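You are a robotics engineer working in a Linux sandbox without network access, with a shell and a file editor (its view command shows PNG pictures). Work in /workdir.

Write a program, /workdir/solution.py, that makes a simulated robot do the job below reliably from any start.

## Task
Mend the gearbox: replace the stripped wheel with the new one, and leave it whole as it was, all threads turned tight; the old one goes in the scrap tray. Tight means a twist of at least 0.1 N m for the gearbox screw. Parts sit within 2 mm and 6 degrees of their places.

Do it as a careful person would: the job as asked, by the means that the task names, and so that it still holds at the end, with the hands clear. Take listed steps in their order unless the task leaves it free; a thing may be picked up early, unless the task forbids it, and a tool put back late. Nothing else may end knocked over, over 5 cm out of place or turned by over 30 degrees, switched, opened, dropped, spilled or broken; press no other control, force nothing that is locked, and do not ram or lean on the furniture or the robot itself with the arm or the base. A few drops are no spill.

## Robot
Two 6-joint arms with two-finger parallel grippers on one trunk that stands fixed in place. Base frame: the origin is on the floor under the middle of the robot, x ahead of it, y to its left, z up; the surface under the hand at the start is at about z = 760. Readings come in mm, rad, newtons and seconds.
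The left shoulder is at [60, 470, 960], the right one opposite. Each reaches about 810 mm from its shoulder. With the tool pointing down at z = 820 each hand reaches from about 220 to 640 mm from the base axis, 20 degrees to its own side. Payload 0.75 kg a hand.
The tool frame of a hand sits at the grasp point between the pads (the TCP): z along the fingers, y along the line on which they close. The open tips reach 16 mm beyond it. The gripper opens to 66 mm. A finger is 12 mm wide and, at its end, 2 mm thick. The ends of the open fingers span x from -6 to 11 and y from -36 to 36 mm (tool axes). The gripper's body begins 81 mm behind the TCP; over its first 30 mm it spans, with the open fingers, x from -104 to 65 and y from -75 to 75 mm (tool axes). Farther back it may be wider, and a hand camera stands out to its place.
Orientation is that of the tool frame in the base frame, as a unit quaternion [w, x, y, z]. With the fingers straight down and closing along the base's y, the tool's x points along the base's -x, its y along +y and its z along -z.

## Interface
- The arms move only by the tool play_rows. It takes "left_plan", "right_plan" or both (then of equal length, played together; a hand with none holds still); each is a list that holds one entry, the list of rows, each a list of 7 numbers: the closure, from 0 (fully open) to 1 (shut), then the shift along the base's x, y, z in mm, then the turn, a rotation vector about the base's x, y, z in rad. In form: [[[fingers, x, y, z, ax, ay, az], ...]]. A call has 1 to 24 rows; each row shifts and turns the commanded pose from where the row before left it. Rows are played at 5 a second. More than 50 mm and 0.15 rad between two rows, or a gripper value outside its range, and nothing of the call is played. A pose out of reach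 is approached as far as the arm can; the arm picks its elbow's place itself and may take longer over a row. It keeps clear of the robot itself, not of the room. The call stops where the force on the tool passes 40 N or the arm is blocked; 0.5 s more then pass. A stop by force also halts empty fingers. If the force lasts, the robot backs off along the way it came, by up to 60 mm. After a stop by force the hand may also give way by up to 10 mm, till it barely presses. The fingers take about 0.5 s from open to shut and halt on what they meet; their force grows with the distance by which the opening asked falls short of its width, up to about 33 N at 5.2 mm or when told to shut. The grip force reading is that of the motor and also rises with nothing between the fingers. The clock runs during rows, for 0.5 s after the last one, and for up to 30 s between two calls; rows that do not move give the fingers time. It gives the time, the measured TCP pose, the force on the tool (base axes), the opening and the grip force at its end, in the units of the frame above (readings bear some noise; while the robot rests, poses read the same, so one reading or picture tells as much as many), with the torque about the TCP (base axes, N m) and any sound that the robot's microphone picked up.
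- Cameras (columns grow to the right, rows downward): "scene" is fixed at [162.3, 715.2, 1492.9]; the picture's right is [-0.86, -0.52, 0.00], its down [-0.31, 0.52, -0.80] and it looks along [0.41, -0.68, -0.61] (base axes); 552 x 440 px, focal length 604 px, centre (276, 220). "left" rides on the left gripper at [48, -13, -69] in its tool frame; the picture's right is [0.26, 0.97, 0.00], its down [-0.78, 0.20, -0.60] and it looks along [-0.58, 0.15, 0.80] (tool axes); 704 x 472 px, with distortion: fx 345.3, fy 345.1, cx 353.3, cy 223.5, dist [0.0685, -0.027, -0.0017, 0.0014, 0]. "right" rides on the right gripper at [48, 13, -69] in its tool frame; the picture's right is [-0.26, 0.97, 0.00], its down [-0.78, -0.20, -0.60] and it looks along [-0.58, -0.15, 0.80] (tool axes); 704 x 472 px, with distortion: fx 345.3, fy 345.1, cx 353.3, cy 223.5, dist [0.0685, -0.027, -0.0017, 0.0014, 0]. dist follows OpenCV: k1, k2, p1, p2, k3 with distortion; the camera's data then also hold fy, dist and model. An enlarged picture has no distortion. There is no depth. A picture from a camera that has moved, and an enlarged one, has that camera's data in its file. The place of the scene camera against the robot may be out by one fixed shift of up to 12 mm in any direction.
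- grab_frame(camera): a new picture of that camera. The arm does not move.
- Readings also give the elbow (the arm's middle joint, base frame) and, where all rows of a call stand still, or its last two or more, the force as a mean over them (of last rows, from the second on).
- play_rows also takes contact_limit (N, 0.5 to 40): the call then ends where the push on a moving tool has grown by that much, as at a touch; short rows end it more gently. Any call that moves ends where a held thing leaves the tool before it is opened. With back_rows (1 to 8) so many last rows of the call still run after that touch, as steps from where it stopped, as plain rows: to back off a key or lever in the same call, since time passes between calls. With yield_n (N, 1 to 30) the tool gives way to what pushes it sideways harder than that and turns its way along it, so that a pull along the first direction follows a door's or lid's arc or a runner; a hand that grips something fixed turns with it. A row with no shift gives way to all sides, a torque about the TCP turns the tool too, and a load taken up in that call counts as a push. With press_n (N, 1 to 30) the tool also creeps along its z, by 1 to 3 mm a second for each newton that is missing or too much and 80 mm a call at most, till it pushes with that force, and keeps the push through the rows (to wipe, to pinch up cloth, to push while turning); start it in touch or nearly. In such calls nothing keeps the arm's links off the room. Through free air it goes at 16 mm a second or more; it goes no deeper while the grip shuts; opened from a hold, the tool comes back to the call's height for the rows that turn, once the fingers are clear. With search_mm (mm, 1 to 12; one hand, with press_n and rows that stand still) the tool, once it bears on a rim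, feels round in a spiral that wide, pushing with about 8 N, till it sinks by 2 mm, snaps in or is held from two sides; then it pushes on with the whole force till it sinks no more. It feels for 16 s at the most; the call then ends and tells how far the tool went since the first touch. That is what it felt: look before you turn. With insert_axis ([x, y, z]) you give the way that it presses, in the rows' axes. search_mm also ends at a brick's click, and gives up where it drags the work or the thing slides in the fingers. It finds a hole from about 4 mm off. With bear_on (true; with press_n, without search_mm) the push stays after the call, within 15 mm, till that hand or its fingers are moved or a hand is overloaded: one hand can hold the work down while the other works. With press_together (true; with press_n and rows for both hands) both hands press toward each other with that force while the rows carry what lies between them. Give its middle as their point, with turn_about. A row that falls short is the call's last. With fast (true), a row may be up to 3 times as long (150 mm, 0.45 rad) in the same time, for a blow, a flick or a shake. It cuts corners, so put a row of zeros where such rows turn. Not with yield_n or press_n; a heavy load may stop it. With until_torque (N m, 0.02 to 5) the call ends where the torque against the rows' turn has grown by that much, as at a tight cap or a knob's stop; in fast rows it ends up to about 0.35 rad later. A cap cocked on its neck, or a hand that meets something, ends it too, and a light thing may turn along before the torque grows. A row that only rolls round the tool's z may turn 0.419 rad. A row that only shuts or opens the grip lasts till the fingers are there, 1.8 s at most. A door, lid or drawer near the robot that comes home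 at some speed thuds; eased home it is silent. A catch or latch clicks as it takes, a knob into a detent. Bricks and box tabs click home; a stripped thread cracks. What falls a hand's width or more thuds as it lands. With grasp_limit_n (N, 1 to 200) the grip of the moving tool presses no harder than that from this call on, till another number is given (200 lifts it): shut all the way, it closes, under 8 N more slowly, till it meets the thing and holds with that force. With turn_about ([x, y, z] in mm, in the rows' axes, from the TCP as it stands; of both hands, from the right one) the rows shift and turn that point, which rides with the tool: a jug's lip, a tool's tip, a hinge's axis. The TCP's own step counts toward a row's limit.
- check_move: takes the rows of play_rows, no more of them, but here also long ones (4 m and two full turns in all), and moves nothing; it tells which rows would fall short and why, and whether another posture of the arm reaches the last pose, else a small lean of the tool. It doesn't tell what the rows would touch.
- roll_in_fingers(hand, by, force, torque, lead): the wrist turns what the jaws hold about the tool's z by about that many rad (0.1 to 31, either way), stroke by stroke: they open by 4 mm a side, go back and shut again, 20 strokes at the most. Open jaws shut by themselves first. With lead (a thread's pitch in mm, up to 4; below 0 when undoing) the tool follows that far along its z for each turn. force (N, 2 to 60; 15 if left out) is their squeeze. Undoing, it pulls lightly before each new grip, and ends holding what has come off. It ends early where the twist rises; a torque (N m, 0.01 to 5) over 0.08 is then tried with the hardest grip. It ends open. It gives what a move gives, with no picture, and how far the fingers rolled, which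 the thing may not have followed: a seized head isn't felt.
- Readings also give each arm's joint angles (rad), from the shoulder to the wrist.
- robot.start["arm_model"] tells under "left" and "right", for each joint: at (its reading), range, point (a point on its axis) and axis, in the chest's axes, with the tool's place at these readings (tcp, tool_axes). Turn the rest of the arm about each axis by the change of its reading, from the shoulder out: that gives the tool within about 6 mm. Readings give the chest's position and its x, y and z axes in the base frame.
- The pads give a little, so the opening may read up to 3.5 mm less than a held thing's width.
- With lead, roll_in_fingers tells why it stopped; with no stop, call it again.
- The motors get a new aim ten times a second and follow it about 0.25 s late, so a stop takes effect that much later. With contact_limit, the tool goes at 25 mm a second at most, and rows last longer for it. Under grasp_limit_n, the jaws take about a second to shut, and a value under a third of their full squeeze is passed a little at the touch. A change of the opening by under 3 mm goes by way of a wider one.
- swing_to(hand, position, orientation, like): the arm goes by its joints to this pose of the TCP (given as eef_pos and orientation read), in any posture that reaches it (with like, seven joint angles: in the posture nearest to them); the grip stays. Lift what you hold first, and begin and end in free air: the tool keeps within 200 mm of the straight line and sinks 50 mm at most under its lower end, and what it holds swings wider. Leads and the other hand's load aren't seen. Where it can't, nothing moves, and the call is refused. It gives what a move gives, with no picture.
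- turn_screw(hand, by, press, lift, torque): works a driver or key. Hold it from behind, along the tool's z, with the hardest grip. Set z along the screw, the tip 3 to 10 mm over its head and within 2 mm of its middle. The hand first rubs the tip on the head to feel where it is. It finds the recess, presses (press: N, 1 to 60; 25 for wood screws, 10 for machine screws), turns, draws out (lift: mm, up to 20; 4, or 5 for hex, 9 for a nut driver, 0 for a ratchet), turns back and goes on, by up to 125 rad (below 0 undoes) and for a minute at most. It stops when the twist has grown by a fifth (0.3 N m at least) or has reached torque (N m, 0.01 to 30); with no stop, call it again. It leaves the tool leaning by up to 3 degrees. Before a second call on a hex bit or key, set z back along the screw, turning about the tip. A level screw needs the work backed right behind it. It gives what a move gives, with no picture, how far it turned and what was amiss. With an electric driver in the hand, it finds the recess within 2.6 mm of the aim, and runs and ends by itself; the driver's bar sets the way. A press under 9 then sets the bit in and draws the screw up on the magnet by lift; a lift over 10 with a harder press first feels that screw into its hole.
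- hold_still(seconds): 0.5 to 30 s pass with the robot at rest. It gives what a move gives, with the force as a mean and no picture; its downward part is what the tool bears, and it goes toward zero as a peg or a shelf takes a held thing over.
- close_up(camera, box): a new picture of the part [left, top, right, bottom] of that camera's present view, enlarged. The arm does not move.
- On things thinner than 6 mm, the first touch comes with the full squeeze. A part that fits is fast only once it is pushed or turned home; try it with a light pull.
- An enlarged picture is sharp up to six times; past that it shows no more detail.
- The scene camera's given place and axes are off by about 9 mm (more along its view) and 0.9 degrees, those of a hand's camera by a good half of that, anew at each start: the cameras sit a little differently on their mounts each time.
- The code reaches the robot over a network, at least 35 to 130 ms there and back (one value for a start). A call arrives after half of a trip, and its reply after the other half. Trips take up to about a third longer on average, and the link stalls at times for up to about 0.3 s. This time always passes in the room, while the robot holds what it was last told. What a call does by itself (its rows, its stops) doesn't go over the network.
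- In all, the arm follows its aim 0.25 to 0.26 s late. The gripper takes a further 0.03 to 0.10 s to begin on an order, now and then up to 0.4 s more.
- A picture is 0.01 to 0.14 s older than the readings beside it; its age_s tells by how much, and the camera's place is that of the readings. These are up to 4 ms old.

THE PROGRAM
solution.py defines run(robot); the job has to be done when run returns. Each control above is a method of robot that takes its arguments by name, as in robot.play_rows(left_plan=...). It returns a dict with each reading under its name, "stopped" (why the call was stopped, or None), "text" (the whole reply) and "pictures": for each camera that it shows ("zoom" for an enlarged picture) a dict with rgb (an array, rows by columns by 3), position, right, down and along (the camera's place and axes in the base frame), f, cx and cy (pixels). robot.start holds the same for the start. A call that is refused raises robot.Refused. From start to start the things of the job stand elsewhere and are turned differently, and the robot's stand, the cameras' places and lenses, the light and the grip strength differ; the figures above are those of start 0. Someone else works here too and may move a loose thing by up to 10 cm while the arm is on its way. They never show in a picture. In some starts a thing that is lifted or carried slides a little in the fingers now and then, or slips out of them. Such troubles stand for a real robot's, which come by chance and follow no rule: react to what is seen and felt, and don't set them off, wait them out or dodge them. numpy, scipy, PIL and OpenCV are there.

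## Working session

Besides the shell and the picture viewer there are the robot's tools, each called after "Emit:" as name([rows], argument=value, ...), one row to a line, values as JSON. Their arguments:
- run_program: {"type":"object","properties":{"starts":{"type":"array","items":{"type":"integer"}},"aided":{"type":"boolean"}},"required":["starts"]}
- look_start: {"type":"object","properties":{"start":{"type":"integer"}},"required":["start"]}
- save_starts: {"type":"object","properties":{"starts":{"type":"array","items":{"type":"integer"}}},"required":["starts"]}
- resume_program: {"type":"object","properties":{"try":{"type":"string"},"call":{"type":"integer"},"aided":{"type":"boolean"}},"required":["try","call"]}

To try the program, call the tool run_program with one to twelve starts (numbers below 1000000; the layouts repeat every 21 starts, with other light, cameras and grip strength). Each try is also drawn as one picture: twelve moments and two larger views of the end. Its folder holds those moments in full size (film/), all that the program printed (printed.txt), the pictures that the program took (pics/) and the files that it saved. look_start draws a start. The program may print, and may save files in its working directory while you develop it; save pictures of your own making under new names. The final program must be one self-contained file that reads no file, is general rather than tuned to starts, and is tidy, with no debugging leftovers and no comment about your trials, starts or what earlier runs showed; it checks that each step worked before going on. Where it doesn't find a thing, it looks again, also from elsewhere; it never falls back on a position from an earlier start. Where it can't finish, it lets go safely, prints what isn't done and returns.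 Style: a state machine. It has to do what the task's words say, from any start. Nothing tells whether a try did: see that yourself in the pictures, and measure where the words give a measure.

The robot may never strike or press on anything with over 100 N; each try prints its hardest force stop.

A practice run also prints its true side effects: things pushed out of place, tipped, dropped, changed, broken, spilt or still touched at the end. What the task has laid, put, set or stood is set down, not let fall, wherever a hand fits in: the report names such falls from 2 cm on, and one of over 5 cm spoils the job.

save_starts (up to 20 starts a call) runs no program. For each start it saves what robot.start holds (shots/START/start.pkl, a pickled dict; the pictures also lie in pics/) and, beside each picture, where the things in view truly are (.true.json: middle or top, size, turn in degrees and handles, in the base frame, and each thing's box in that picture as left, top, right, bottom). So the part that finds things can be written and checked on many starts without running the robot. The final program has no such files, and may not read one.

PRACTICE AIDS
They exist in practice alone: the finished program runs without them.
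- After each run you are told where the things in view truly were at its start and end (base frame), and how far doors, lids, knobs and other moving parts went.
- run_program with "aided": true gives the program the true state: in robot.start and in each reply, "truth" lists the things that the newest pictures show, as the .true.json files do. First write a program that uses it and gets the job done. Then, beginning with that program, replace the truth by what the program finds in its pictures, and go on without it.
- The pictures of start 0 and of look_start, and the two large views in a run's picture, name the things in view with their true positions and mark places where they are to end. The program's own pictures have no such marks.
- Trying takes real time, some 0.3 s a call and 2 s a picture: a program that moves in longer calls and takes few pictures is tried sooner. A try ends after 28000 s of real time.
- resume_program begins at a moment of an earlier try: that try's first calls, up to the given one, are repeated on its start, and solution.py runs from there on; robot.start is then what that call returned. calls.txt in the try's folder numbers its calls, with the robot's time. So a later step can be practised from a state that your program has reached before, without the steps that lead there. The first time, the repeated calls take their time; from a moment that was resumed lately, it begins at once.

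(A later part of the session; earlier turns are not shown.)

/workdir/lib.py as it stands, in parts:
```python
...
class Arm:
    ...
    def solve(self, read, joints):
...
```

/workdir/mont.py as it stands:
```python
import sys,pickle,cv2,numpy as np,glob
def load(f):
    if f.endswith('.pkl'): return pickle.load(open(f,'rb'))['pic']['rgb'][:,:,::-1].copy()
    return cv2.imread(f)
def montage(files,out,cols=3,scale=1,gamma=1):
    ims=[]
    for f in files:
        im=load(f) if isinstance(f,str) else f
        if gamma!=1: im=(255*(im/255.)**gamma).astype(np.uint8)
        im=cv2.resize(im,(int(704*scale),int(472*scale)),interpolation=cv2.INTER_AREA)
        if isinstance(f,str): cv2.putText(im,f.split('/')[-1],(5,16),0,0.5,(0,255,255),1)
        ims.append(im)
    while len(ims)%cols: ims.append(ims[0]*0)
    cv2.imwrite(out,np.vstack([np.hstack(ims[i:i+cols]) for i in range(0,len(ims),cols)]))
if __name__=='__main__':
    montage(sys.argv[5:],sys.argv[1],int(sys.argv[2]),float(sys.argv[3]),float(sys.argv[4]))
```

View /workdir/v/m.png

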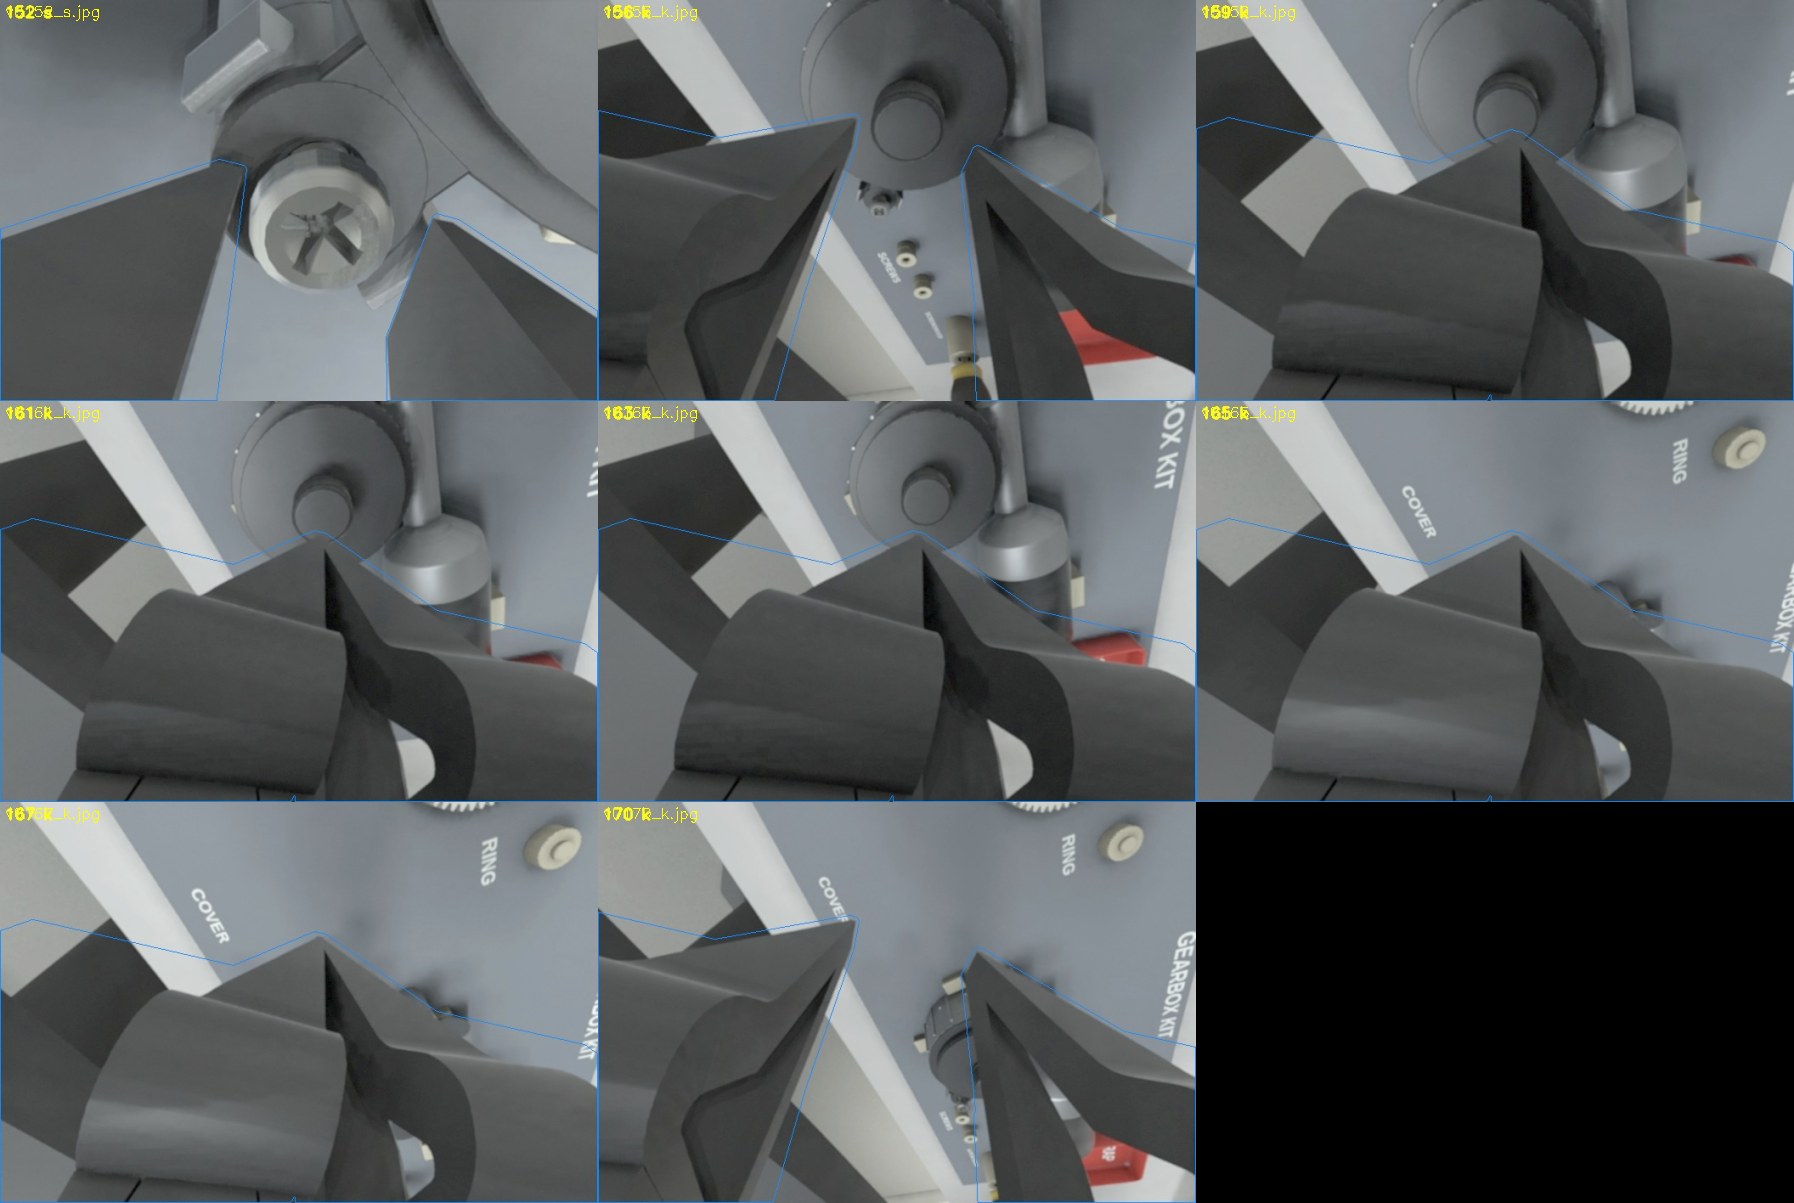

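View /workdir/v/m2.png

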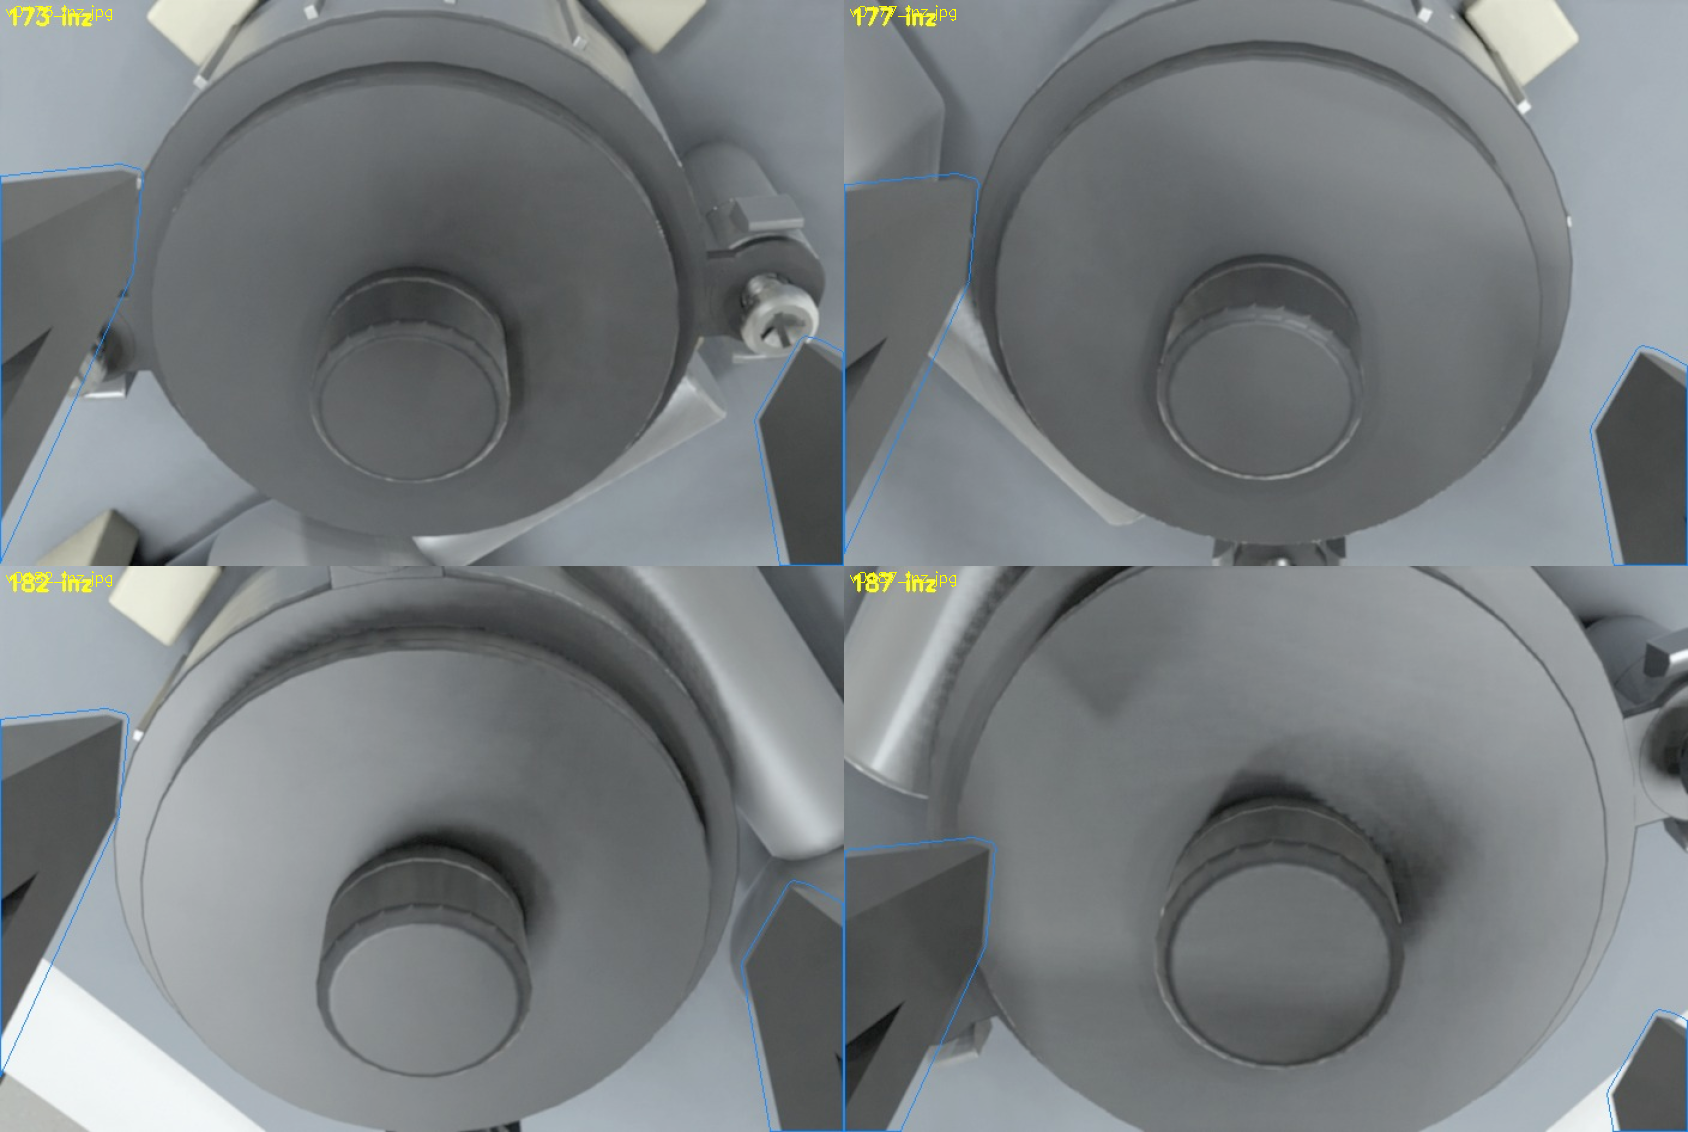

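```bash
cd /workdir; cat > an2.py <<'E'
from viz import *
L=pickle.load(open('runs/030_start0/log.pkl','rb')); S=pickle.load(open('runs/030_start0/states.pkl','rb'))
for n,name,k,r in L:
    if 146<=n<=166 and name=='play_rows' and 'left_plan' in k:
        rows=np.array(k['left_plan'][0]); extra=[l for l in r['text'].split('\n') if not l.startswith(('left_','right_','chest','time_s','left joints','right joints','truth'))]
        s=''
        if n in S:
            a=pickle.loads(S[n]).arms['left']; s=f"aim {a.aim[:3,3]} cmd-q {(a.solve(a.aim,a.joints)-a.joints)*1e3} mid {a.lead.mean(0)*1e3}"
        print(n,len(rows),rows[:,1:4].sum(0),r['left_eef_pos'],s,extra)
E
python3 an2.py
```

```text
146 24 [-3.32 -2.46 15.97] [435.6, 38.4, 838.0]  []
147 9 [ -4.12   2.27 -27.31] [434.7, 38.7, 831.1] aim [433.98  38.08 831.99] cmd-q [ -0.04  -8.21  12.9    4.44 -11.14  -7.68] mid [ -3.3  -14.28  -9.76   0.    -1.96  -2.28] []
148 1 [ 5.08 -1.66 10.18] [435.2, 38.8, 831.3] aim [439.06  36.42 842.18] cmd-q [ -2.76 -21.91   5.98   1.81 -15.97  -8.28] mid [ -3.3  -14.28  -9.76   0.    -1.96  -2.28] []
149 20 [ 0.12  2.79 -1.67] [436.8, 40.0, 831.3] aim [439.17  39.21 840.5 ] cmd-q [ -0.94 -25.16  18.05  -3.77 -17.72   3.27] mid [ -3.3  -14.28  -9.76   0.    -1.96  -2.28] []
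150 1 [ 2.01 -1.36  1.98] [436.9, 39.2, 833.7] aim [441.18  37.85 842.49] cmd-q [ -3.4  -17.62   4.27  -1.76 -13.45 -12.51] mid [ -3.3  -14.28  -9.76   0.    -1.96  -2.28] []
151 2 [ 1.43 -2.19 30.08] [437.2, 38.4, 848.0] aim [442.61  35.66 872.57] cmd-q [ -3.2  -41.18  -2.4   -1.81  -6.08  -7.28] mid [ -3.3  -14.28  -9.76   0.    -1.96  -2.28] []
153 3 [ 3.65 -4.61 50.91] [442.4, 32.0, 897.7] aim [446.26  31.06 923.48] cmd-q [ -2.88 -51.01  13.61  -3.35 -17.87  -8.9 ] mid [ -3.3  -14.28  -9.76   0.    -1.96  -2.28] []
154 24 [-29.46 -36.91  -8.03] [416.2, -4.3, 904.8]  []
155 7 [-11.42  -5.15 -29.11] [404.3, -9.8, 873.0] aim [405.38 -11.   886.33] cmd-q [ -1.6  -37.79  30.54   3.92 -16.76 -18.05] mid [ -3.3  -28.68   4.64   0.   -10.09  -7.84] []
157 5 [ -1.29  -1.55 -26.49] [403.5, -9.0, 867.2] aim [404.08 -12.55 859.85] cmd-q [  -0.97 -100.22  223.29   10.96 -167.45  -13.37] mid [ -4.21 -40.68  16.64   2.78 -22.09 -12.28] ['left hand out of reach, approached as far as the arm can: row 1 (row 1: the arm is stretched; short by 7.0 mm and 0.017 rad)']
158 1 [ 3.96  0.54 26.51] [403.4, -7.9, 885.3] aim [408.05 -12.01 886.35] cmd-q [ -4.18 -29.3   55.04   5.73 -60.81 -10.44] mid [ -4.21 -40.68  16.64   2.78 -22.09 -12.28] ['left hand out of reach, approached as far as the arm can: row 1 (row 1: the arm is stretched; short by 19.0 mm and 0.0 rad)']
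160 2 [-3.21  5.5  19.52] [399.9, -3.0, 897.3] aim [404.84  -6.51 905.88] cmd-q [ -4.09 -46.19  63.04   2.59 -60.49  -6.21] mid [ -4.21 -40.68  16.64   2.78 -22.09 -12.28] []
162 2 [-4.05  5.57 37.67] [396.6, 2.7, 927.5] aim [400.79  -0.94 943.55] cmd-q [ -4.21 -62.33  68.95   6.77 -61.96  -1.42] mid [ -4.21 -40.68  16.64   2.78 -22.09 -12.28] []
164 8 [ -5.69 139.85 -69.66] [389.7, 141.5, 881.8] aim [395.1  138.91 873.89] cmd-q [ -6.65  18.87  -3.23   5.77 -31.54 -13.22] mid [ -4.21 -40.68  16.64   2.78 -22.09 -12.28] []
166 2 [  4.27  -3.75 -11.37] [392.0, 138.1, 869.4] aim [399.37 135.16 862.53] cmd-q [ -9.21  20.87 -10.61   6.83 -29.72 -16.52] mid [ -4.21 -40.68  16.64   2.78 -22.09 -12.28] []
```

```bash
cd /workdir; ls; ls runs | tail -8; wc -l src/*.py harness.py solution.py viz.py; cat src/a_geometry.py src/b_vision.py
```

```text
__pycache__
an1.py
an2.py
ba0.py
ba1.py
ba2.py
ba3.pkl
ba3.py
ba4.pkl
ba4.py
build.sh
dev.py
fing0.py
fing1.py
fr1.py
fr2.py
fr3.py
geo.py
harness.py
kin.py
kin1.py
lab0.py
lib.py
mont.py
pics
poses0.pkl
poses1.pkl
runs
shots
solution.py
src
start0
t1.py
t2.py
t3.py
t4.py
v
viz.py
023_start0
024_start0
025_start0
026_start0
027_start0
028_start0
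029_start0
030_start0
   64 src/a_geometry.py
  198 src/b_vision.py
   55 src/c_models.py
  286 src/d_arm.py
   45 src/f_job.py
   49 src/g_screws.py
   92 harness.py
   28 solution.py
   28 viz.py
  845 total
import cv2
import numpy as np
from scipy.ndimage import gaussian_filter1d
from scipy.spatial.transform import Rotation

inv = np.linalg.inv
norm = np.linalg.norm
UP = np.array([0.0, 0.0, 1.0])


# ---------------------------------------------------------------- rigid frames

def frame(place=(0, 0, 0), turn=(0, 0, 0)):
    """4 x 4 frame from a place and a rotation vector."""
    result = np.eye(4)
    result[:3, :3] = cv2.Rodrigues(np.array(turn, float))[0]
    result[:3, 3] = place
    return result


def turn_of(matrix):
    return Rotation.from_matrix(matrix[:3, :3]).as_rotvec()


def twist(pose):
    return np.r_[pose[:3, 3], turn_of(pose)]


def step_between(start, end):
    """Shift and turn, in the parent's axes, that take one frame to the other."""
    return np.r_[end[:3, 3] - start[:3, 3], turn_of(end[:3, :3] @ start[:3, :3].T)]


def stepped(pose, step):
    result = frame(turn=step[3:]) @ pose
    result[:3, 3] = pose[:3, 3] + step[:3]
    return result


def raised(pose, height):
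    return frame((0, 0, height)) @ pose


def carry(pose, points):
    return np.asarray(points, float) @ pose[:3, :3].T + pose[:3, 3]


def heading(angle):
    return np.array([np.cos(angle), np.sin(angle), 0.0])


def bearing(vector):
    return np.arctan2(vector[1], vector[0])


def wrapped(angle):
    return (angle + np.pi) % (2 * np.pi) - np.pi


def slopes(function, at, step=1e-4):
    """Value and Jacobian of a function."""
    value = function(at)
    return value, np.column_stack([(function(at + step * e) - value) / step for e in np.eye(len(at))])


# ---------------------------------------------------------------- shapes and pictures

class Shape:
    """Points on the edges of a thing, and the convex solids with which it hides what lies lower.

    A point's contrast is +1 where the thing is brighter than what lies outside the edge, -1 where
    it is darker, 0 where it may be either; the first holds where the edge is seen from outside.
    """

    def __init__(self):
        self.points, self.along, self.out = np.zeros((3, 0, 3))
        self.contrast = np.zeros((0, 2))
        self.solids = []

    def edge(self, points, along, out, contrast):
        points = np.asarray(points, float)
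        self.points = np.vstack([self.points, points])
        self.along = np.vstack([self.along, np.broadcast_to(along, points.shape)])
        self.out = np.vstack([self.out, np.broadcast_to(out, points.shape)])
        self.contrast = np.vstack([self.contrast, np.broadcast_to(contrast, (len(points), 2))])
        return self

    def line(self, start, end, out, contrast, count):
        start, end = np.array(start, float), np.array(end, float)
        share = (np.arange(count)[:, None] + 0.7) / (count + 0.4)
        return self.edge(start + share * (end - start), (end - start) / norm(end - start), out, contrast)

    def circle(self, centre, radius, contrast, count, arc=(0, 2 * np.pi)):
        out = np.array([heading(a) for a in arc[0] + (np.arange(count) + 0.5) / count * (arc[1] - arc[0])])
        return self.edge(centre + radius * out, np.cross(UP, out), out, contrast)

    def rectangle(self, centre, size, contrast, spacing, angle=0.0):
        for side in range(4):
            out, along = heading(angle + side * np.pi / 2), heading(angle + (side + 1) * np.pi / 2)
            middle, half = centre + out * size[side % 2] / 2, along * (size[1 - side % 2] / 2 - 0.8)
            self.line(middle - half, middle + half, out, contrast, int(2 * norm(half) / spacing) + 1)
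        return self

    def solid(self, *points):
        self.solids.append(np.vstack(points))
        return self


def drum(x, y, bottom, top, radius):
    return np.array([(x, y, z) + radius * heading(a) for z in (bottom, top) for a in np.arange(16) * np.pi / 8])


def box(xs, ys, zs):
    return np.array([(x, y, z) for x in xs for y in ys for z in zs], float)


class View:
    """A picture, the pose of its camera, and the parts of it that something hides."""

    def __init__(self, picture, pose):
        self.rgb = picture["rgb"].astype(np.float32)
        self.gray = self.rgb.mean(axis=2)
        self.focal = np.array([picture["f"], picture.get("fy", picture["f"])])
        self.centre = np.array([picture["cx"], picture["cy"]]) - 0.5
        self.distortion = picture.get("dist", np.zeros(5))
        self.size = np.array(self.gray.shape[::-1])
        self.pose = pose
        self.hidden = np.zeros(self.gray.shape, np.uint8)

    def pixels(self, local):
        x, y = (local[:, :2] / np.maximum(local[:, 2:], 1)).T
        k1, k2, p1, p2 = self.distortion[:4]
        r2 = np.minimum(x * x + y * y, 2.2)
        gain = 1 + k1 * r2 + k2 * r2 * r2
        bent = np.c_[x * gain + 2 * p1 * x * y + p2 * (r2 + 2 * x * x),
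                     y * gain + 2 * p2 * x * y + p1 * (r2 + 2 * y * y)]
        return bent * self.focal + self.centre

    def project(self, points):
        return self.pixels(carry(inv(self.pose), np.reshape(points, (-1, 3))))

    def outline(self, points):
        local = carry(inv(self.pose), points)
        pixels = np.clip(self.pixels(local[local[:, 2] > 3]), -1e4, 1e4)
        return cv2.convexHull(pixels.astype(np.int32)) if len(pixels) > 2 else None

    def hide(self, solids, pose, margin=4):
        for solid in solids:
            hull = self.outline(carry(pose, solid))
            if hull is not None:
                cv2.fillConvexPoly(self.hidden, hull, 1)
                cv2.polylines(self.hidden, [hull], True, 1, 2 * margin)

    def shows(self, points):
        local = carry(inv(self.pose), points)
        pixels = self.pixels(local)
        inside = (local[:, 2] > 10) & np.all((pixels > 4) & (pixels < self.size - 5), axis=1)
        column, row = np.clip(pixels, 0, self.size - 1).astype(int).T
        return inside & (self.hidden[row, column] == 0)

    def in_sight(self, shape, pose, others=()):
        """Which edge points of the shape neither it nor other solids hide."""
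        points = carry(pose, shape.points)
        seen, pixels = self.shows(points), self.project(points)
        for solid in [carry(pose, s) for s in shape.solids] + list(others):
            hull = self.outline(solid)
            if hull is not None and len(hull) > 2:
                corners = hull[:, 0].astype(float)
                sides = np.roll(corners, -1, axis=0) - corners
                normals = np.c_[sides[:, 1], -sides[:, 0]] / norm(sides, axis=1)[:, None]
                outside = (pixels @ normals.T - (corners * normals).sum(axis=1)).max(axis=1) > 2
                seen &= outside | (points[:, 2] > solid[:, 2].max() - 0.5)
        return seen

    def from_above(self, centre, half, grid):
        """The picture laid on a level plane (rows along y, columns along x), and where it holds."""
        steps = np.arange(-half, half + grid / 2, grid)
        x, y = np.meshgrid(steps, steps)
        points = np.c_[x.ravel(), y.ravel(), np.zeros(x.size)] + centre
        pixels = self.project(points).astype(np.float32).reshape(*x.shape, 2)
        return cv2.remap(self.rgb, pixels, None, cv2.INTER_LINEAR), self.shows(points).reshape(x.shape)

    def edge_offsets(self, shape, pose, chosen, reach):
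        """For each chosen edge point: how far off the picture's edge lies, and along which normal."""
        points = carry(pose, shape.points[chosen])
        along, out = shape.along[chosen] @ pose[:3, :3].T, shape.out[chosen] @ pose[:3, :3].T
        pixels = self.project(points)
        tangent = self.project(points + 0.05 * along) - pixels
        tangent /= norm(tangent, axis=1)[:, None] + 1e-12
        normal = np.c_[tangent[:, 1], -tangent[:, 0]]
        normal *= np.sign(((self.project(points + 0.05 * out) - pixels) * normal).sum(axis=1))[:, None]
        facing = ((self.pose[:3, 3] - points) * out).sum(axis=1) > 0
        contrast = np.where(facing, *shape.contrast[chosen].T)[:, None]
        pitch = max(0.5, reach / 20)
        steps = np.arange(-np.ceil(reach / pitch) - 4, np.ceil(reach / pitch) + 5) * pitch
        across = pixels[:, None] + steps[None, :, None] * normal[:, None]
        profile = sum(cv2.remap(self.gray, (across + side * tangent[:, None]).astype(np.float32), None,
                                cv2.INTER_LINEAR, borderMode=cv2.BORDER_REPLICATE) for side in (-1.2, 0, 1.2))
        fall = -gaussian_filter1d(profile, max(0.8 / pitch, 1), axis=1, order=1) / pitch
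        fall = np.where(contrast == 0, np.abs(fall), fall * contrast) / (profile.mean(axis=1)[:, None] + 60)
        before, here, after = fall[:, 2:-4], fall[:, 3:-3], fall[:, 4:-2]
        peaks = np.where((here >= before) & (here > after) & (here > 0.012), np.minimum(here, 0.1), 0)
        best = (peaks * np.exp(-(steps[3:-3] / reach) ** 2)).argmax(axis=1)
        a, b, c, strength = (v[np.arange(len(best)), best] for v in (before, here, after, peaks))
        offset = steps[3:-3][best] + 0.5 * pitch * (a - c) / np.minimum(a - 2 * b + c, -1e-9)
        return points, normal, np.where(strength > 0, offset, 1e3), np.minimum(strength / 0.04, 1)


class Fit:
    """Lays a shape on the edges in some views.

    The shape is sought about a pose; it may move by spread @ (six unit normal numbers), a shift
    and a turn in the frame of the pivot.
    """

    def __init__(self, views, shape, pose, spread, pivot=None, others=(), starts=1):
        self.views, self.shape, self.others = views, shape, others
        self.guess, self.spread = pose, np.diag(spread) if np.ndim(spread) == 1 else spread
        self.pivot = pose if pivot is None else pivot
        random = np.random.default_rng(0)
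        seeds = [np.zeros(6)] + [random.normal(0, 0.9, 6) for _ in range(starts - 1)]
        tries = [self.descend(seed, (24, 16, 10, 6) if starts > 1 else (8, 5)) for seed in seeds]
        tries.sort(key=lambda t: -t[0])
        tries = [self.descend(t[1], (5, 3, 2, 2)) for t in tries[:4]]
        self.score, self.deviation, self.information, self.count, self.share = max(tries, key=lambda t: t[0])
        self.step = self.spread @ self.deviation
        self.pose = self.moved(self.deviation)

    def moved(self, deviation):
        step = self.spread @ deviation
        return self.pivot @ frame(step[:3], step[3:]) @ inv(self.pivot) @ self.guess

    def misses(self, pose, reach):
        """Distances to the pictures' edges, their weights, and their slopes against a step."""
        rows = [np.zeros((0, 8))]
        for view in self.views:
            chosen = view.in_sight(self.shape, pose, self.others)
            if not chosen.any():
                continue
            zoom = np.sqrt(view.focal[0] / 345)
            points, normal, offset, weight = view.edge_offsets(self.shape, pose, chosen, reach * zoom)
            local = carry(inv(view.pose), points)
            pull = np.c_[normal, -(normal * local[:, :2]).sum(axis=1) / local[:, 2]] * view.focal[0] / local[:, 2:]
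            pull = pull @ view.pose[:3, :3].T @ self.pivot[:3, :3] / zoom
            rows.append(np.c_[offset / zoom, weight, pull, np.cross(carry(inv(self.pivot), points), pull)])
        rows = np.vstack(rows)
        return rows[:, 0], rows[:, 1], rows[:, 2:]

    def descend(self, deviation, reaches):
        for reach in reaches:
            offset, weight, slope = self.misses(self.moved(deviation), reach)
            change, scaled, left = np.zeros(6), slope @ self.spread, offset
            for width in (reach / 2, reach / 3, reach / 4, reach / 4):
                near = weight / (1 + (left / width) ** 2) ** 2
                gain = near / (1.5 * width) ** 2
                change = np.linalg.solve(scaled.T * gain @ scaled + np.eye(6), scaled.T * gain @ offset - deviation)
                left = offset - scaled @ change
            deviation = deviation + change
        count = int((np.abs(left) < 1).sum())
        score = near.sum() - 0.25 * len(near) - deviation @ deviation
        return score, deviation, slope.T * gain @ slope, count, count / max(len(left), 1)
```

```bash
cd /workdir; cat src/c_models.py src/d_arm.py
```

```text
# ---------------------------------------------------------------- the kit and the fingers
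# Kit frame: origin on the board's face under the gearbox shaft, x across the board, z up.

BOARD_MIDDLE, BOARD_SIZE = np.array([39.8, -19.9, 0.0]), (259.2, 638.6)
BOARD_THICKNESS = 12.0
TRAY = np.array([95.0, -270.0, 4.0])
SCREWDRIVER = (-30.0, -252.0)
EAR_BEARING, EAR_RADIUS = np.radians(55), 55.0
TIP_Z = 16.0


def board_shape():
    shape = Shape().rectangle(BOARD_MIDDLE, BOARD_SIZE, (1, -1), 7)
    for y in (-175, -130):
        shape.circle((-45, y, 14.7), 8, (0, 1), 20).circle((-45, y, 14.7), 2.8, (-1, -1), 8)
    shape.circle((105, 120, 11.8), 9, (0, 1), 20)
    for angle in np.radians([185, 100.1]):
        shape.rectangle(54.25 * heading(angle) + 8.6 * UP, (11.5, 15.8), (0, 1), 2.5, angle)
    for x in (15.8, 87.9):
        shape.rectangle((x, -125, 31.8), (10, 29.9), (0, 1), 3)
    shape.rectangle((52.8, -180.2, 31.8), (20.2, 10.2), (0, 1), 3)
    shape.solid([(52 + 30 * np.cos(a), y, 31 + 30 * np.sin(a)) for a in np.arange(16) * np.pi / 8 for y in (-165, -40)])
    shape.solid(drum(0, 0, 0, 42, 46), drum(0, 0, 42, 53, 40)).solid(drum(0, 0, 53, 70, 13))
    for side in (-1, 1):
        shape.solid(drum(*(side * EAR_RADIUS * heading(EAR_BEARING))[:2], 0, 47, 11))
    shape.solid(drum(*SCREWDRIVER, 0, 30, 13), drum(*SCREWDRIVER, 50, 98, 24))
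    return shape.solid(box(TRAY[0] + np.array([-53, 53]), TRAY[1] + np.array([-55, 55]), (0, 26)))


def finger_shape(gap):
    """The outlines of both fingers as the hand's camera sees them, in the tool frame."""
    shape = Shape()
    for side in (-1, 1):
        mirror, tip = np.array([1, side, 1]), np.array([0, gap / 2, TIP_Z])
        for start, end, out, count in (((9.01, 1.59, 0), (13.04, 11.93, -22), (0, 1, 1), 24),
                                       ((-0.97, 0, 0), (9.01, 0, 0), (0, -1, 0), 16),
                                       ((-0.97, 0, 0), (-15.41, 4, -40), (0, -1, 0), 24)):
            shape.line(mirror * (tip + start), mirror * (tip + end), mirror * out, (-1, -1), count)
    return shape


def finger_solids(gap):
    solids = []
    for side in (-1, 1):
        ys = side * (gap / 2 + np.array([0, 1.6, 3, 24, 52]))
        solids.append(np.vstack([box((-1, 9), ys[:2], (TIP_Z,)), box((-18, 17.5), ys[2:4], (-30,))]))
        solids.append(np.vstack([box((-18, 17.5), ys[2::2], (-25,)), box((-28, 22), ys[2::2], (-50,))]))
    return solids


EAR_TOP = 42.5
SCREW_GAP = 15.0
CORNER_BEARING = 1.0


# ---------------------------------------------------------------- one arm with its camera

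class Trouble(Exception):
    """A step did not work out."""


JOINTS = [0, 1, 3, 4, 5, 6]
TOOL_DOWN = np.diag([-1.0, 1.0, -1.0, 1.0])
FULL_GAP = 66.0
TRAVEL_HEIGHT = 135.0
DEAD_BAND = np.array([4.5, 13, 10, 4, 3, 5]) * 1e-3
SAG = np.array([1, 19, 9, 0, 1, 1]) * 1e-3
SIDEWAYS = [0, 3, 5]
READING_WEIGHT = (0.0005 / np.array([.15, .15, .15, .001, .001, .001])) ** 2
# What is unknown about an arm: joint offsets, the camera's seat on the hand, the kit's pose.
OFFSETS, MOUNT, KIT = slice(0, 6), slice(6, 12), slice(12, 18)
DOUBT = np.array([.015, .015, .02, .035, .035, .05, 5, 5, 5, .008, .008, .008, 25, 25, 5, .005, .005, .04])
SCATTER = np.array([.3, .3, .3, .002, .002, .002])


def camera_pose(picture):
    axes = np.column_stack([picture["right"], picture["down"], picture["along"]])
    return frame(picture["position"], turn_of(axes))


class Arm:
    """Moves one hand to poses in the kit frame; pictures of the board teach it where it truly is."""

    def __init__(self, robot, name):
        self.robot, self.name = robot, name
        start, model = robot.start, robot.start["arm_model"][name]
        chest = np.array(start["chest position"], float)
        self.zero = np.array(model["at"])[JOINTS]
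        self.limits = np.array(model["range"])[JOINTS]
        self.pivots = np.array(model["point"])[JOINTS] + chest
        self.axes = np.array([axis / norm(axis) for axis in np.array(model["axis"])[JOINTS]])
        self.home = frame(np.array(model["tcp"]) + chest, turn_of(np.array(model["tool_axes"]).T))
        self.take(start)
        self.aim, self.in_step, self.closure = self.read, False, 0.0
        self.given_mount = inv(self.read) @ camera_pose(start["pictures"][name])
        self.rough_kit = np.eye(4)
        self.errors, self.covariance = np.zeros(18), np.diag(DOUBT ** 2)
        self.sightings = []
        self.load = []
        self.lead = np.outer([-1, 1], DEAD_BAND) - SAG

    # -- kinematics

    def take(self, reply):
        w, x, y, z = reply[self.name + "_orientation"]
        self.reply = reply
        self.read = frame(reply[self.name + "_eef_pos"], Rotation.from_quat([x, y, z, w]).as_rotvec())
        self.gap = reply[self.name + "_finger_gap"]
        coarse = np.array(reply[self.name + "_joint angles"])[JOINTS]
        tool, jacobian = self.forward(coarse)
        weighted = jacobian.T * READING_WEIGHT
        self.joints = coarse + np.linalg.solve(weighted @ jacobian + np.eye(6), weighted @ step_between(tool, self.read))

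    def forward(self, joints):
        """The tool's pose as it would be read, and its Jacobian."""
        link, pivots, axes = np.eye(4), [], []
        for pivot, axis, angle in zip(self.pivots, self.axes, joints - self.zero):
            pivots.append(carry(link, pivot))
            axes.append(link[:3, :3] @ axis)
            joint = frame(turn=axis * angle)
            joint[:3, 3] = pivot - joint[:3, :3] @ pivot
            link = link @ joint
        tool = link @ self.home
        return tool, np.c_[np.cross(axes, tool[:3, 3] - np.array(pivots)), axes].T

    def solve(self, read, joints):
        scale = np.array([1, 1, 1, 200, 200, 200])
        for _ in range(40):
            tool, jacobian = self.forward(joints)
            miss, jacobian = step_between(tool, read) * scale, jacobian * scale[:, None]
            if np.abs(miss).max() < 0.002:
                break
            change = np.linalg.solve(jacobian.T @ jacobian + 4 * np.eye(6), jacobian.T @ miss)
            joints = joints + change * min(1, 0.3 / np.abs(change).max())
            joints[2] = max(joints[2], 0.1)
        return joints

    def base(self, errors):
        """The base frame as seen from the kit."""
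        return inv(self.rough_kit @ frame(errors[KIT][:3], errors[KIT][3:]))

    def mount(self, errors):
        return self.given_mount @ frame(errors[MOUNT][:3], errors[MOUNT][3:])

    def true_tool(self, joints, errors):
        return self.base(errors) @ self.forward(joints + errors[OFFSETS])[0]

    def true_camera(self, joints, errors):
        return self.true_tool(joints, errors) @ self.mount(errors)

    @property
    def tool(self):
        return self.true_tool(self.joints, self.errors)

    @property
    def shoulder(self):
        return carry(self.base(self.errors), self.pivots[1])

    def joints_for(self, tool):
        """Joint readings that put the tool at a pose in the kit frame."""
        goal = inv(self.base(self.errors)) @ tool
        outward = bearing(goal[:3, 3] - self.pivots[1])
        swing = wrapped(outward - bearing(self.home[:3, 3] - self.pivots[1])) * self.axes[0, 2]
        roll = wrapped(outward - bearing(goal[:3, 1]) + np.pi / 2) * (self.axes[5] @ self.home[:3, 2])
        guess = np.array([self.zero[0] + swing, 0.7, 1.1, 0.0, 1.3, roll])
        return self.solve(goal, guess) - self.errors[OFFSETS]

    def reaches(self, tool, bend=0.45):
        joints = self.joints_for(tool)
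        within = np.all((joints > self.limits[:, 0] + 0.06) & (joints < self.limits[:, 1] - 0.06))
        return within and joints[2] > bend

    def azimuth(self, point):
        return bearing(np.asarray(point) - self.shoulder)

    # -- motion

    def play(self, poses, gap=None, speed=1.0, **options):
        """Command these read poses one after the other. Tells why it stopped, if it did."""
        if gap is not None:
            self.closure = float(np.clip(1 - gap / FULL_GAP, 0, 1))
        rows, last = [], self.aim
        for pose in poses:
            step = step_between(last, pose)
            pure_roll = norm(step[:3]) < 1 and norm(np.cross(step[3:], pose[:3, 2])) < 0.04
            count = int(max(norm(step[:3]) / 45, norm(step[3:]) / (0.41 if pure_roll else 0.145)) / speed) + 1
            rows += [[self.closure, *(step / count).tolist()]] * count
            last = pose
        for first in range(0, len(rows), 24):
            self.take(self.robot.play_rows(**{self.name + "_plan": [rows[first:first + 24]]}, **options))
            if self.reply["stopped"]:
                self.aim, self.in_step = self.forward(self.joints + self.lead.mean(axis=0))[0], False
                return self.reply["stopped"]
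        self.aim = last
        return None

    def trace(self, path, learn=0.0, slack=0.0, **options):
        """Move along a path of joints; each joint's command leads it by what its friction takes."""
        commands, here, last_way = [], self.joints, np.zeros(6)
        middle, half = self.lead.mean(axis=0), (self.lead[1] - self.lead[0]) / 2
        driven = np.ptp([here] + list(path), axis=0) >= slack
        for joints in path:
            way = np.clip((joints - here) / 0.005, -1, 1) * driven
            way = np.where((np.abs(way) < 1) & (len(commands) > 0) & (way * last_way >= 0), last_way, way)
            if np.abs(way - last_way).max() > 0.9:
                commands.append(here + middle + 0.8 * half * way)
            commands.append(joints + middle + half * way)
            here, last_way = joints, way
        stopped = self.play([self.forward(joints)[0] for joints in commands], **options)
        if learn and not stopped:
            miss = np.clip(here - self.joints, -0.03, 0.03) * (np.abs(last_way) == 1)
            self.lead += learn * miss * (0.8 + 0.2 * np.outer([-1, 1], last_way))
        return stopped

    def swing_to(self, tool):
        """Go to a pose in free air by an absolute order, after which the commanded pose is known."""
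        joints = self.joints_for(tool) + self.lead.mean(axis=0)
        self.aim, self.in_step = self.forward(joints)[0], True
        x, y, z, w = Rotation.from_matrix(self.aim[:3, :3]).as_quat().tolist()
        self.take(self.robot.swing_to(hand=self.name, position=self.aim[:3, 3].tolist(), orientation=[w, x, y, z],
                                      like=np.insert(joints, 2, 0).tolist()))

    def set_gap(self, gap, **options):
        self.trace([self.joints], gap=gap, **options)

    def lifted(self, joints, height):
        """These joints with the shoulder raised till the tool is at least that high."""
        joints = joints.copy()
        for _ in range(4):
            tool = self.true_tool(joints, self.errors)
            joints[1] -= max(height - tool[2, 3], 0) / norm((tool[:3, 3] - self.shoulder)[:2])
        return joints

    def travel(self, tool, gap=None, height=TRAVEL_HEIGHT):
        """Go to a pose by way of the free air above the kit."""
        begin, goal = self.joints, self.joints_for(tool)
        count = int(np.abs((goal - begin) * [14, 14, 10, 9, 9, 7.5]).max()) + 1
        over = [self.lifted(begin + (goal - begin) * k / count, height) for k in range(count + 1)]
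        stopped = self.trace(over[:1]) if self.tool[2, 3] < height - 10 else None
        stopped = stopped or self.trace(over[1:] + [goal], gap=gap, learn=0.6)
        if stopped:
            raise Trouble(f"the {self.name} arm was stopped on its way: {stopped}")

    def glide(self, *tools, **options):
        """Go through these poses in straight lines."""
        return self.trace([self.joints_for(tool) for tool in tools], **options)

    def run_up(self, tool, height):
        """A path that comes straight down on a pose, with the sideways joints brought home above it."""
        goal, above = self.joints_for(tool), self.joints_for(raised(tool, height))
        above[SIDEWAYS] = goal[SIDEWAYS]
        aside = above.copy()
        aside[SIDEWAYS] -= 0.012
        return [aside, above, goal]

    # -- looking

    def picture(self, box_=None):
        if box_ is None:
            return self.robot.grab_frame(camera=self.name)["pictures"][self.name]
        return self.robot.close_up(camera=self.name, box=box_)["pictures"]["zoom"]

    def view_of(self, picture):
        joints = self.joints
        view = View(picture, self.true_camera(joints, self.errors))
        view.joints = joints
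        view.hide(finger_solids(self.gap) + self.load, self.true_tool(joints, self.errors))
        return view

    def sight_fingers(self, pictures):
        """Find the camera's seat from the open fingers, which stay dark while all else passes by."""
        brightest = dict(pictures[0], rgb=np.max([picture["rgb"] for picture in pictures], axis=0))
        view = View(brightest, self.given_mount)
        fit = Fit([view], finger_shape(FULL_GAP), np.eye(4), DOUBT[MOUNT], pivot=view.pose, starts=60)
        if fit.share < 0.85:
            return False
        self.learn(None, inv(fit.pose) @ view.pose, fit.information, SCATTER / 3)
        return True

    def sight_board(self, view, board, others=()):
        """Match the board in a view, and learn from that where the arm is."""
        view.pose = self.true_camera(view.joints, self.errors)
        slope = slopes(lambda errors: twist(inv(view.pose) @ self.true_camera(view.joints, errors)), self.errors)[1]
        spread = np.linalg.cholesky(slope @ self.covariance @ slope.T + np.diag((2 * SCATTER) ** 2))
        doubt = norm(spread[:3]) + 300 * norm(spread[3:])
        fit = Fit([view], board, np.eye(4), spread, pivot=view.pose, others=others,
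                  starts=int(np.clip(5 * doubt - 20, 1, 200)))
        view.fit = fit
        if fit.count < 30 or fit.share < 0.5 or norm(fit.deviation) > 5.5:
            return False
        view.pose = inv(fit.pose) @ view.pose
        self.learn(view.joints, view.pose, fit.information, SCATTER)
        return True

    def learn(self, joints, camera, information, scatter):
        """Add a measured camera pose (on the hand, if there are no joints) and refit the arm's errors."""
        root = inv(np.linalg.cholesky(inv(information + 1e-6 * np.eye(6)) + np.diag(scatter ** 2)))
        self.sightings.append((joints, inv(camera), root))

        def misses(errors):
            return np.concatenate([errors / DOUBT] + [
                root @ twist(back @ (self.mount(errors) if at is None else self.true_camera(at, errors)))
                for at, back, root in self.sightings])

        for _ in range(2):
            miss, slope = slopes(misses, self.errors)
            self.covariance = inv(slope.T @ slope)
            self.errors = self.errors - self.covariance @ slope.T @ miss


def hand_pose(point, azimuth, lean=0.0, roll=0.0, grip=(0, 0, 0)):
    """The tool pose with its point `grip` at `point`, the fingers leaning out along the azimuth."""
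    leaning = frame(point, UP * azimuth) @ frame(turn=(0, -lean, 0))
    return leaning @ frame(turn=UP * roll) @ TOOL_DOWN @ frame(-np.array(grip, float))


def find_board(views, height):
    """The kit's rough pose in the base frame: a grey plate on the light table, a red tray in its corner."""
    grid, middle, reach = 6.0, np.array([430.0, 0.0, height]), 64
    plate, red = 0, 0
    for view in views:
        image, valid = view.from_above(middle, 720, grid)
        gray = image.mean(axis=2) / np.percentile(view.gray, 90)
        is_red = image[..., 0] > 1.8 * image[..., 1] + 10
        plate = plate + valid * np.where(gray < 0.6, 1.0, -1.0) * (gray > 0.1)
        red = red + valid * is_red * 1.0
    y, x = np.mgrid[-reach:reach + 1, -reach:reach + 1] * grid
    best = (-np.inf, None)
    for yaw in np.arange(90) * np.pi / 45:
        local = np.stack([x, y, 0 * x], axis=2) @ frame(turn=UP * yaw)[:3, :3]
        beyond = (np.abs(local[..., :2]) - np.array(BOARD_SIZE) / 2).max(axis=2)
        tray = np.abs(local + BOARD_MIDDLE - TRAY)[..., :2].max(axis=2) < 60
        layers = ((plate, np.where(beyond < 0, 1.0, -1.0 * (beyond < 40))), (red, 4.0 * tray))
        score = sum(cv2.matchTemplate(a.astype(np.float32), b.astype(np.float32), cv2.TM_CCORR) for a, b in layers)
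        _, peak, _, (column, row) = cv2.minMaxLoc(score)
        if peak > best[0]:
            centre = middle + [(column + reach) * grid - 720, (row + reach) * grid - 720, 0]
            best = (peak, frame(centre, UP * yaw) @ frame(-BOARD_MIDDLE))
    return best[1]
```

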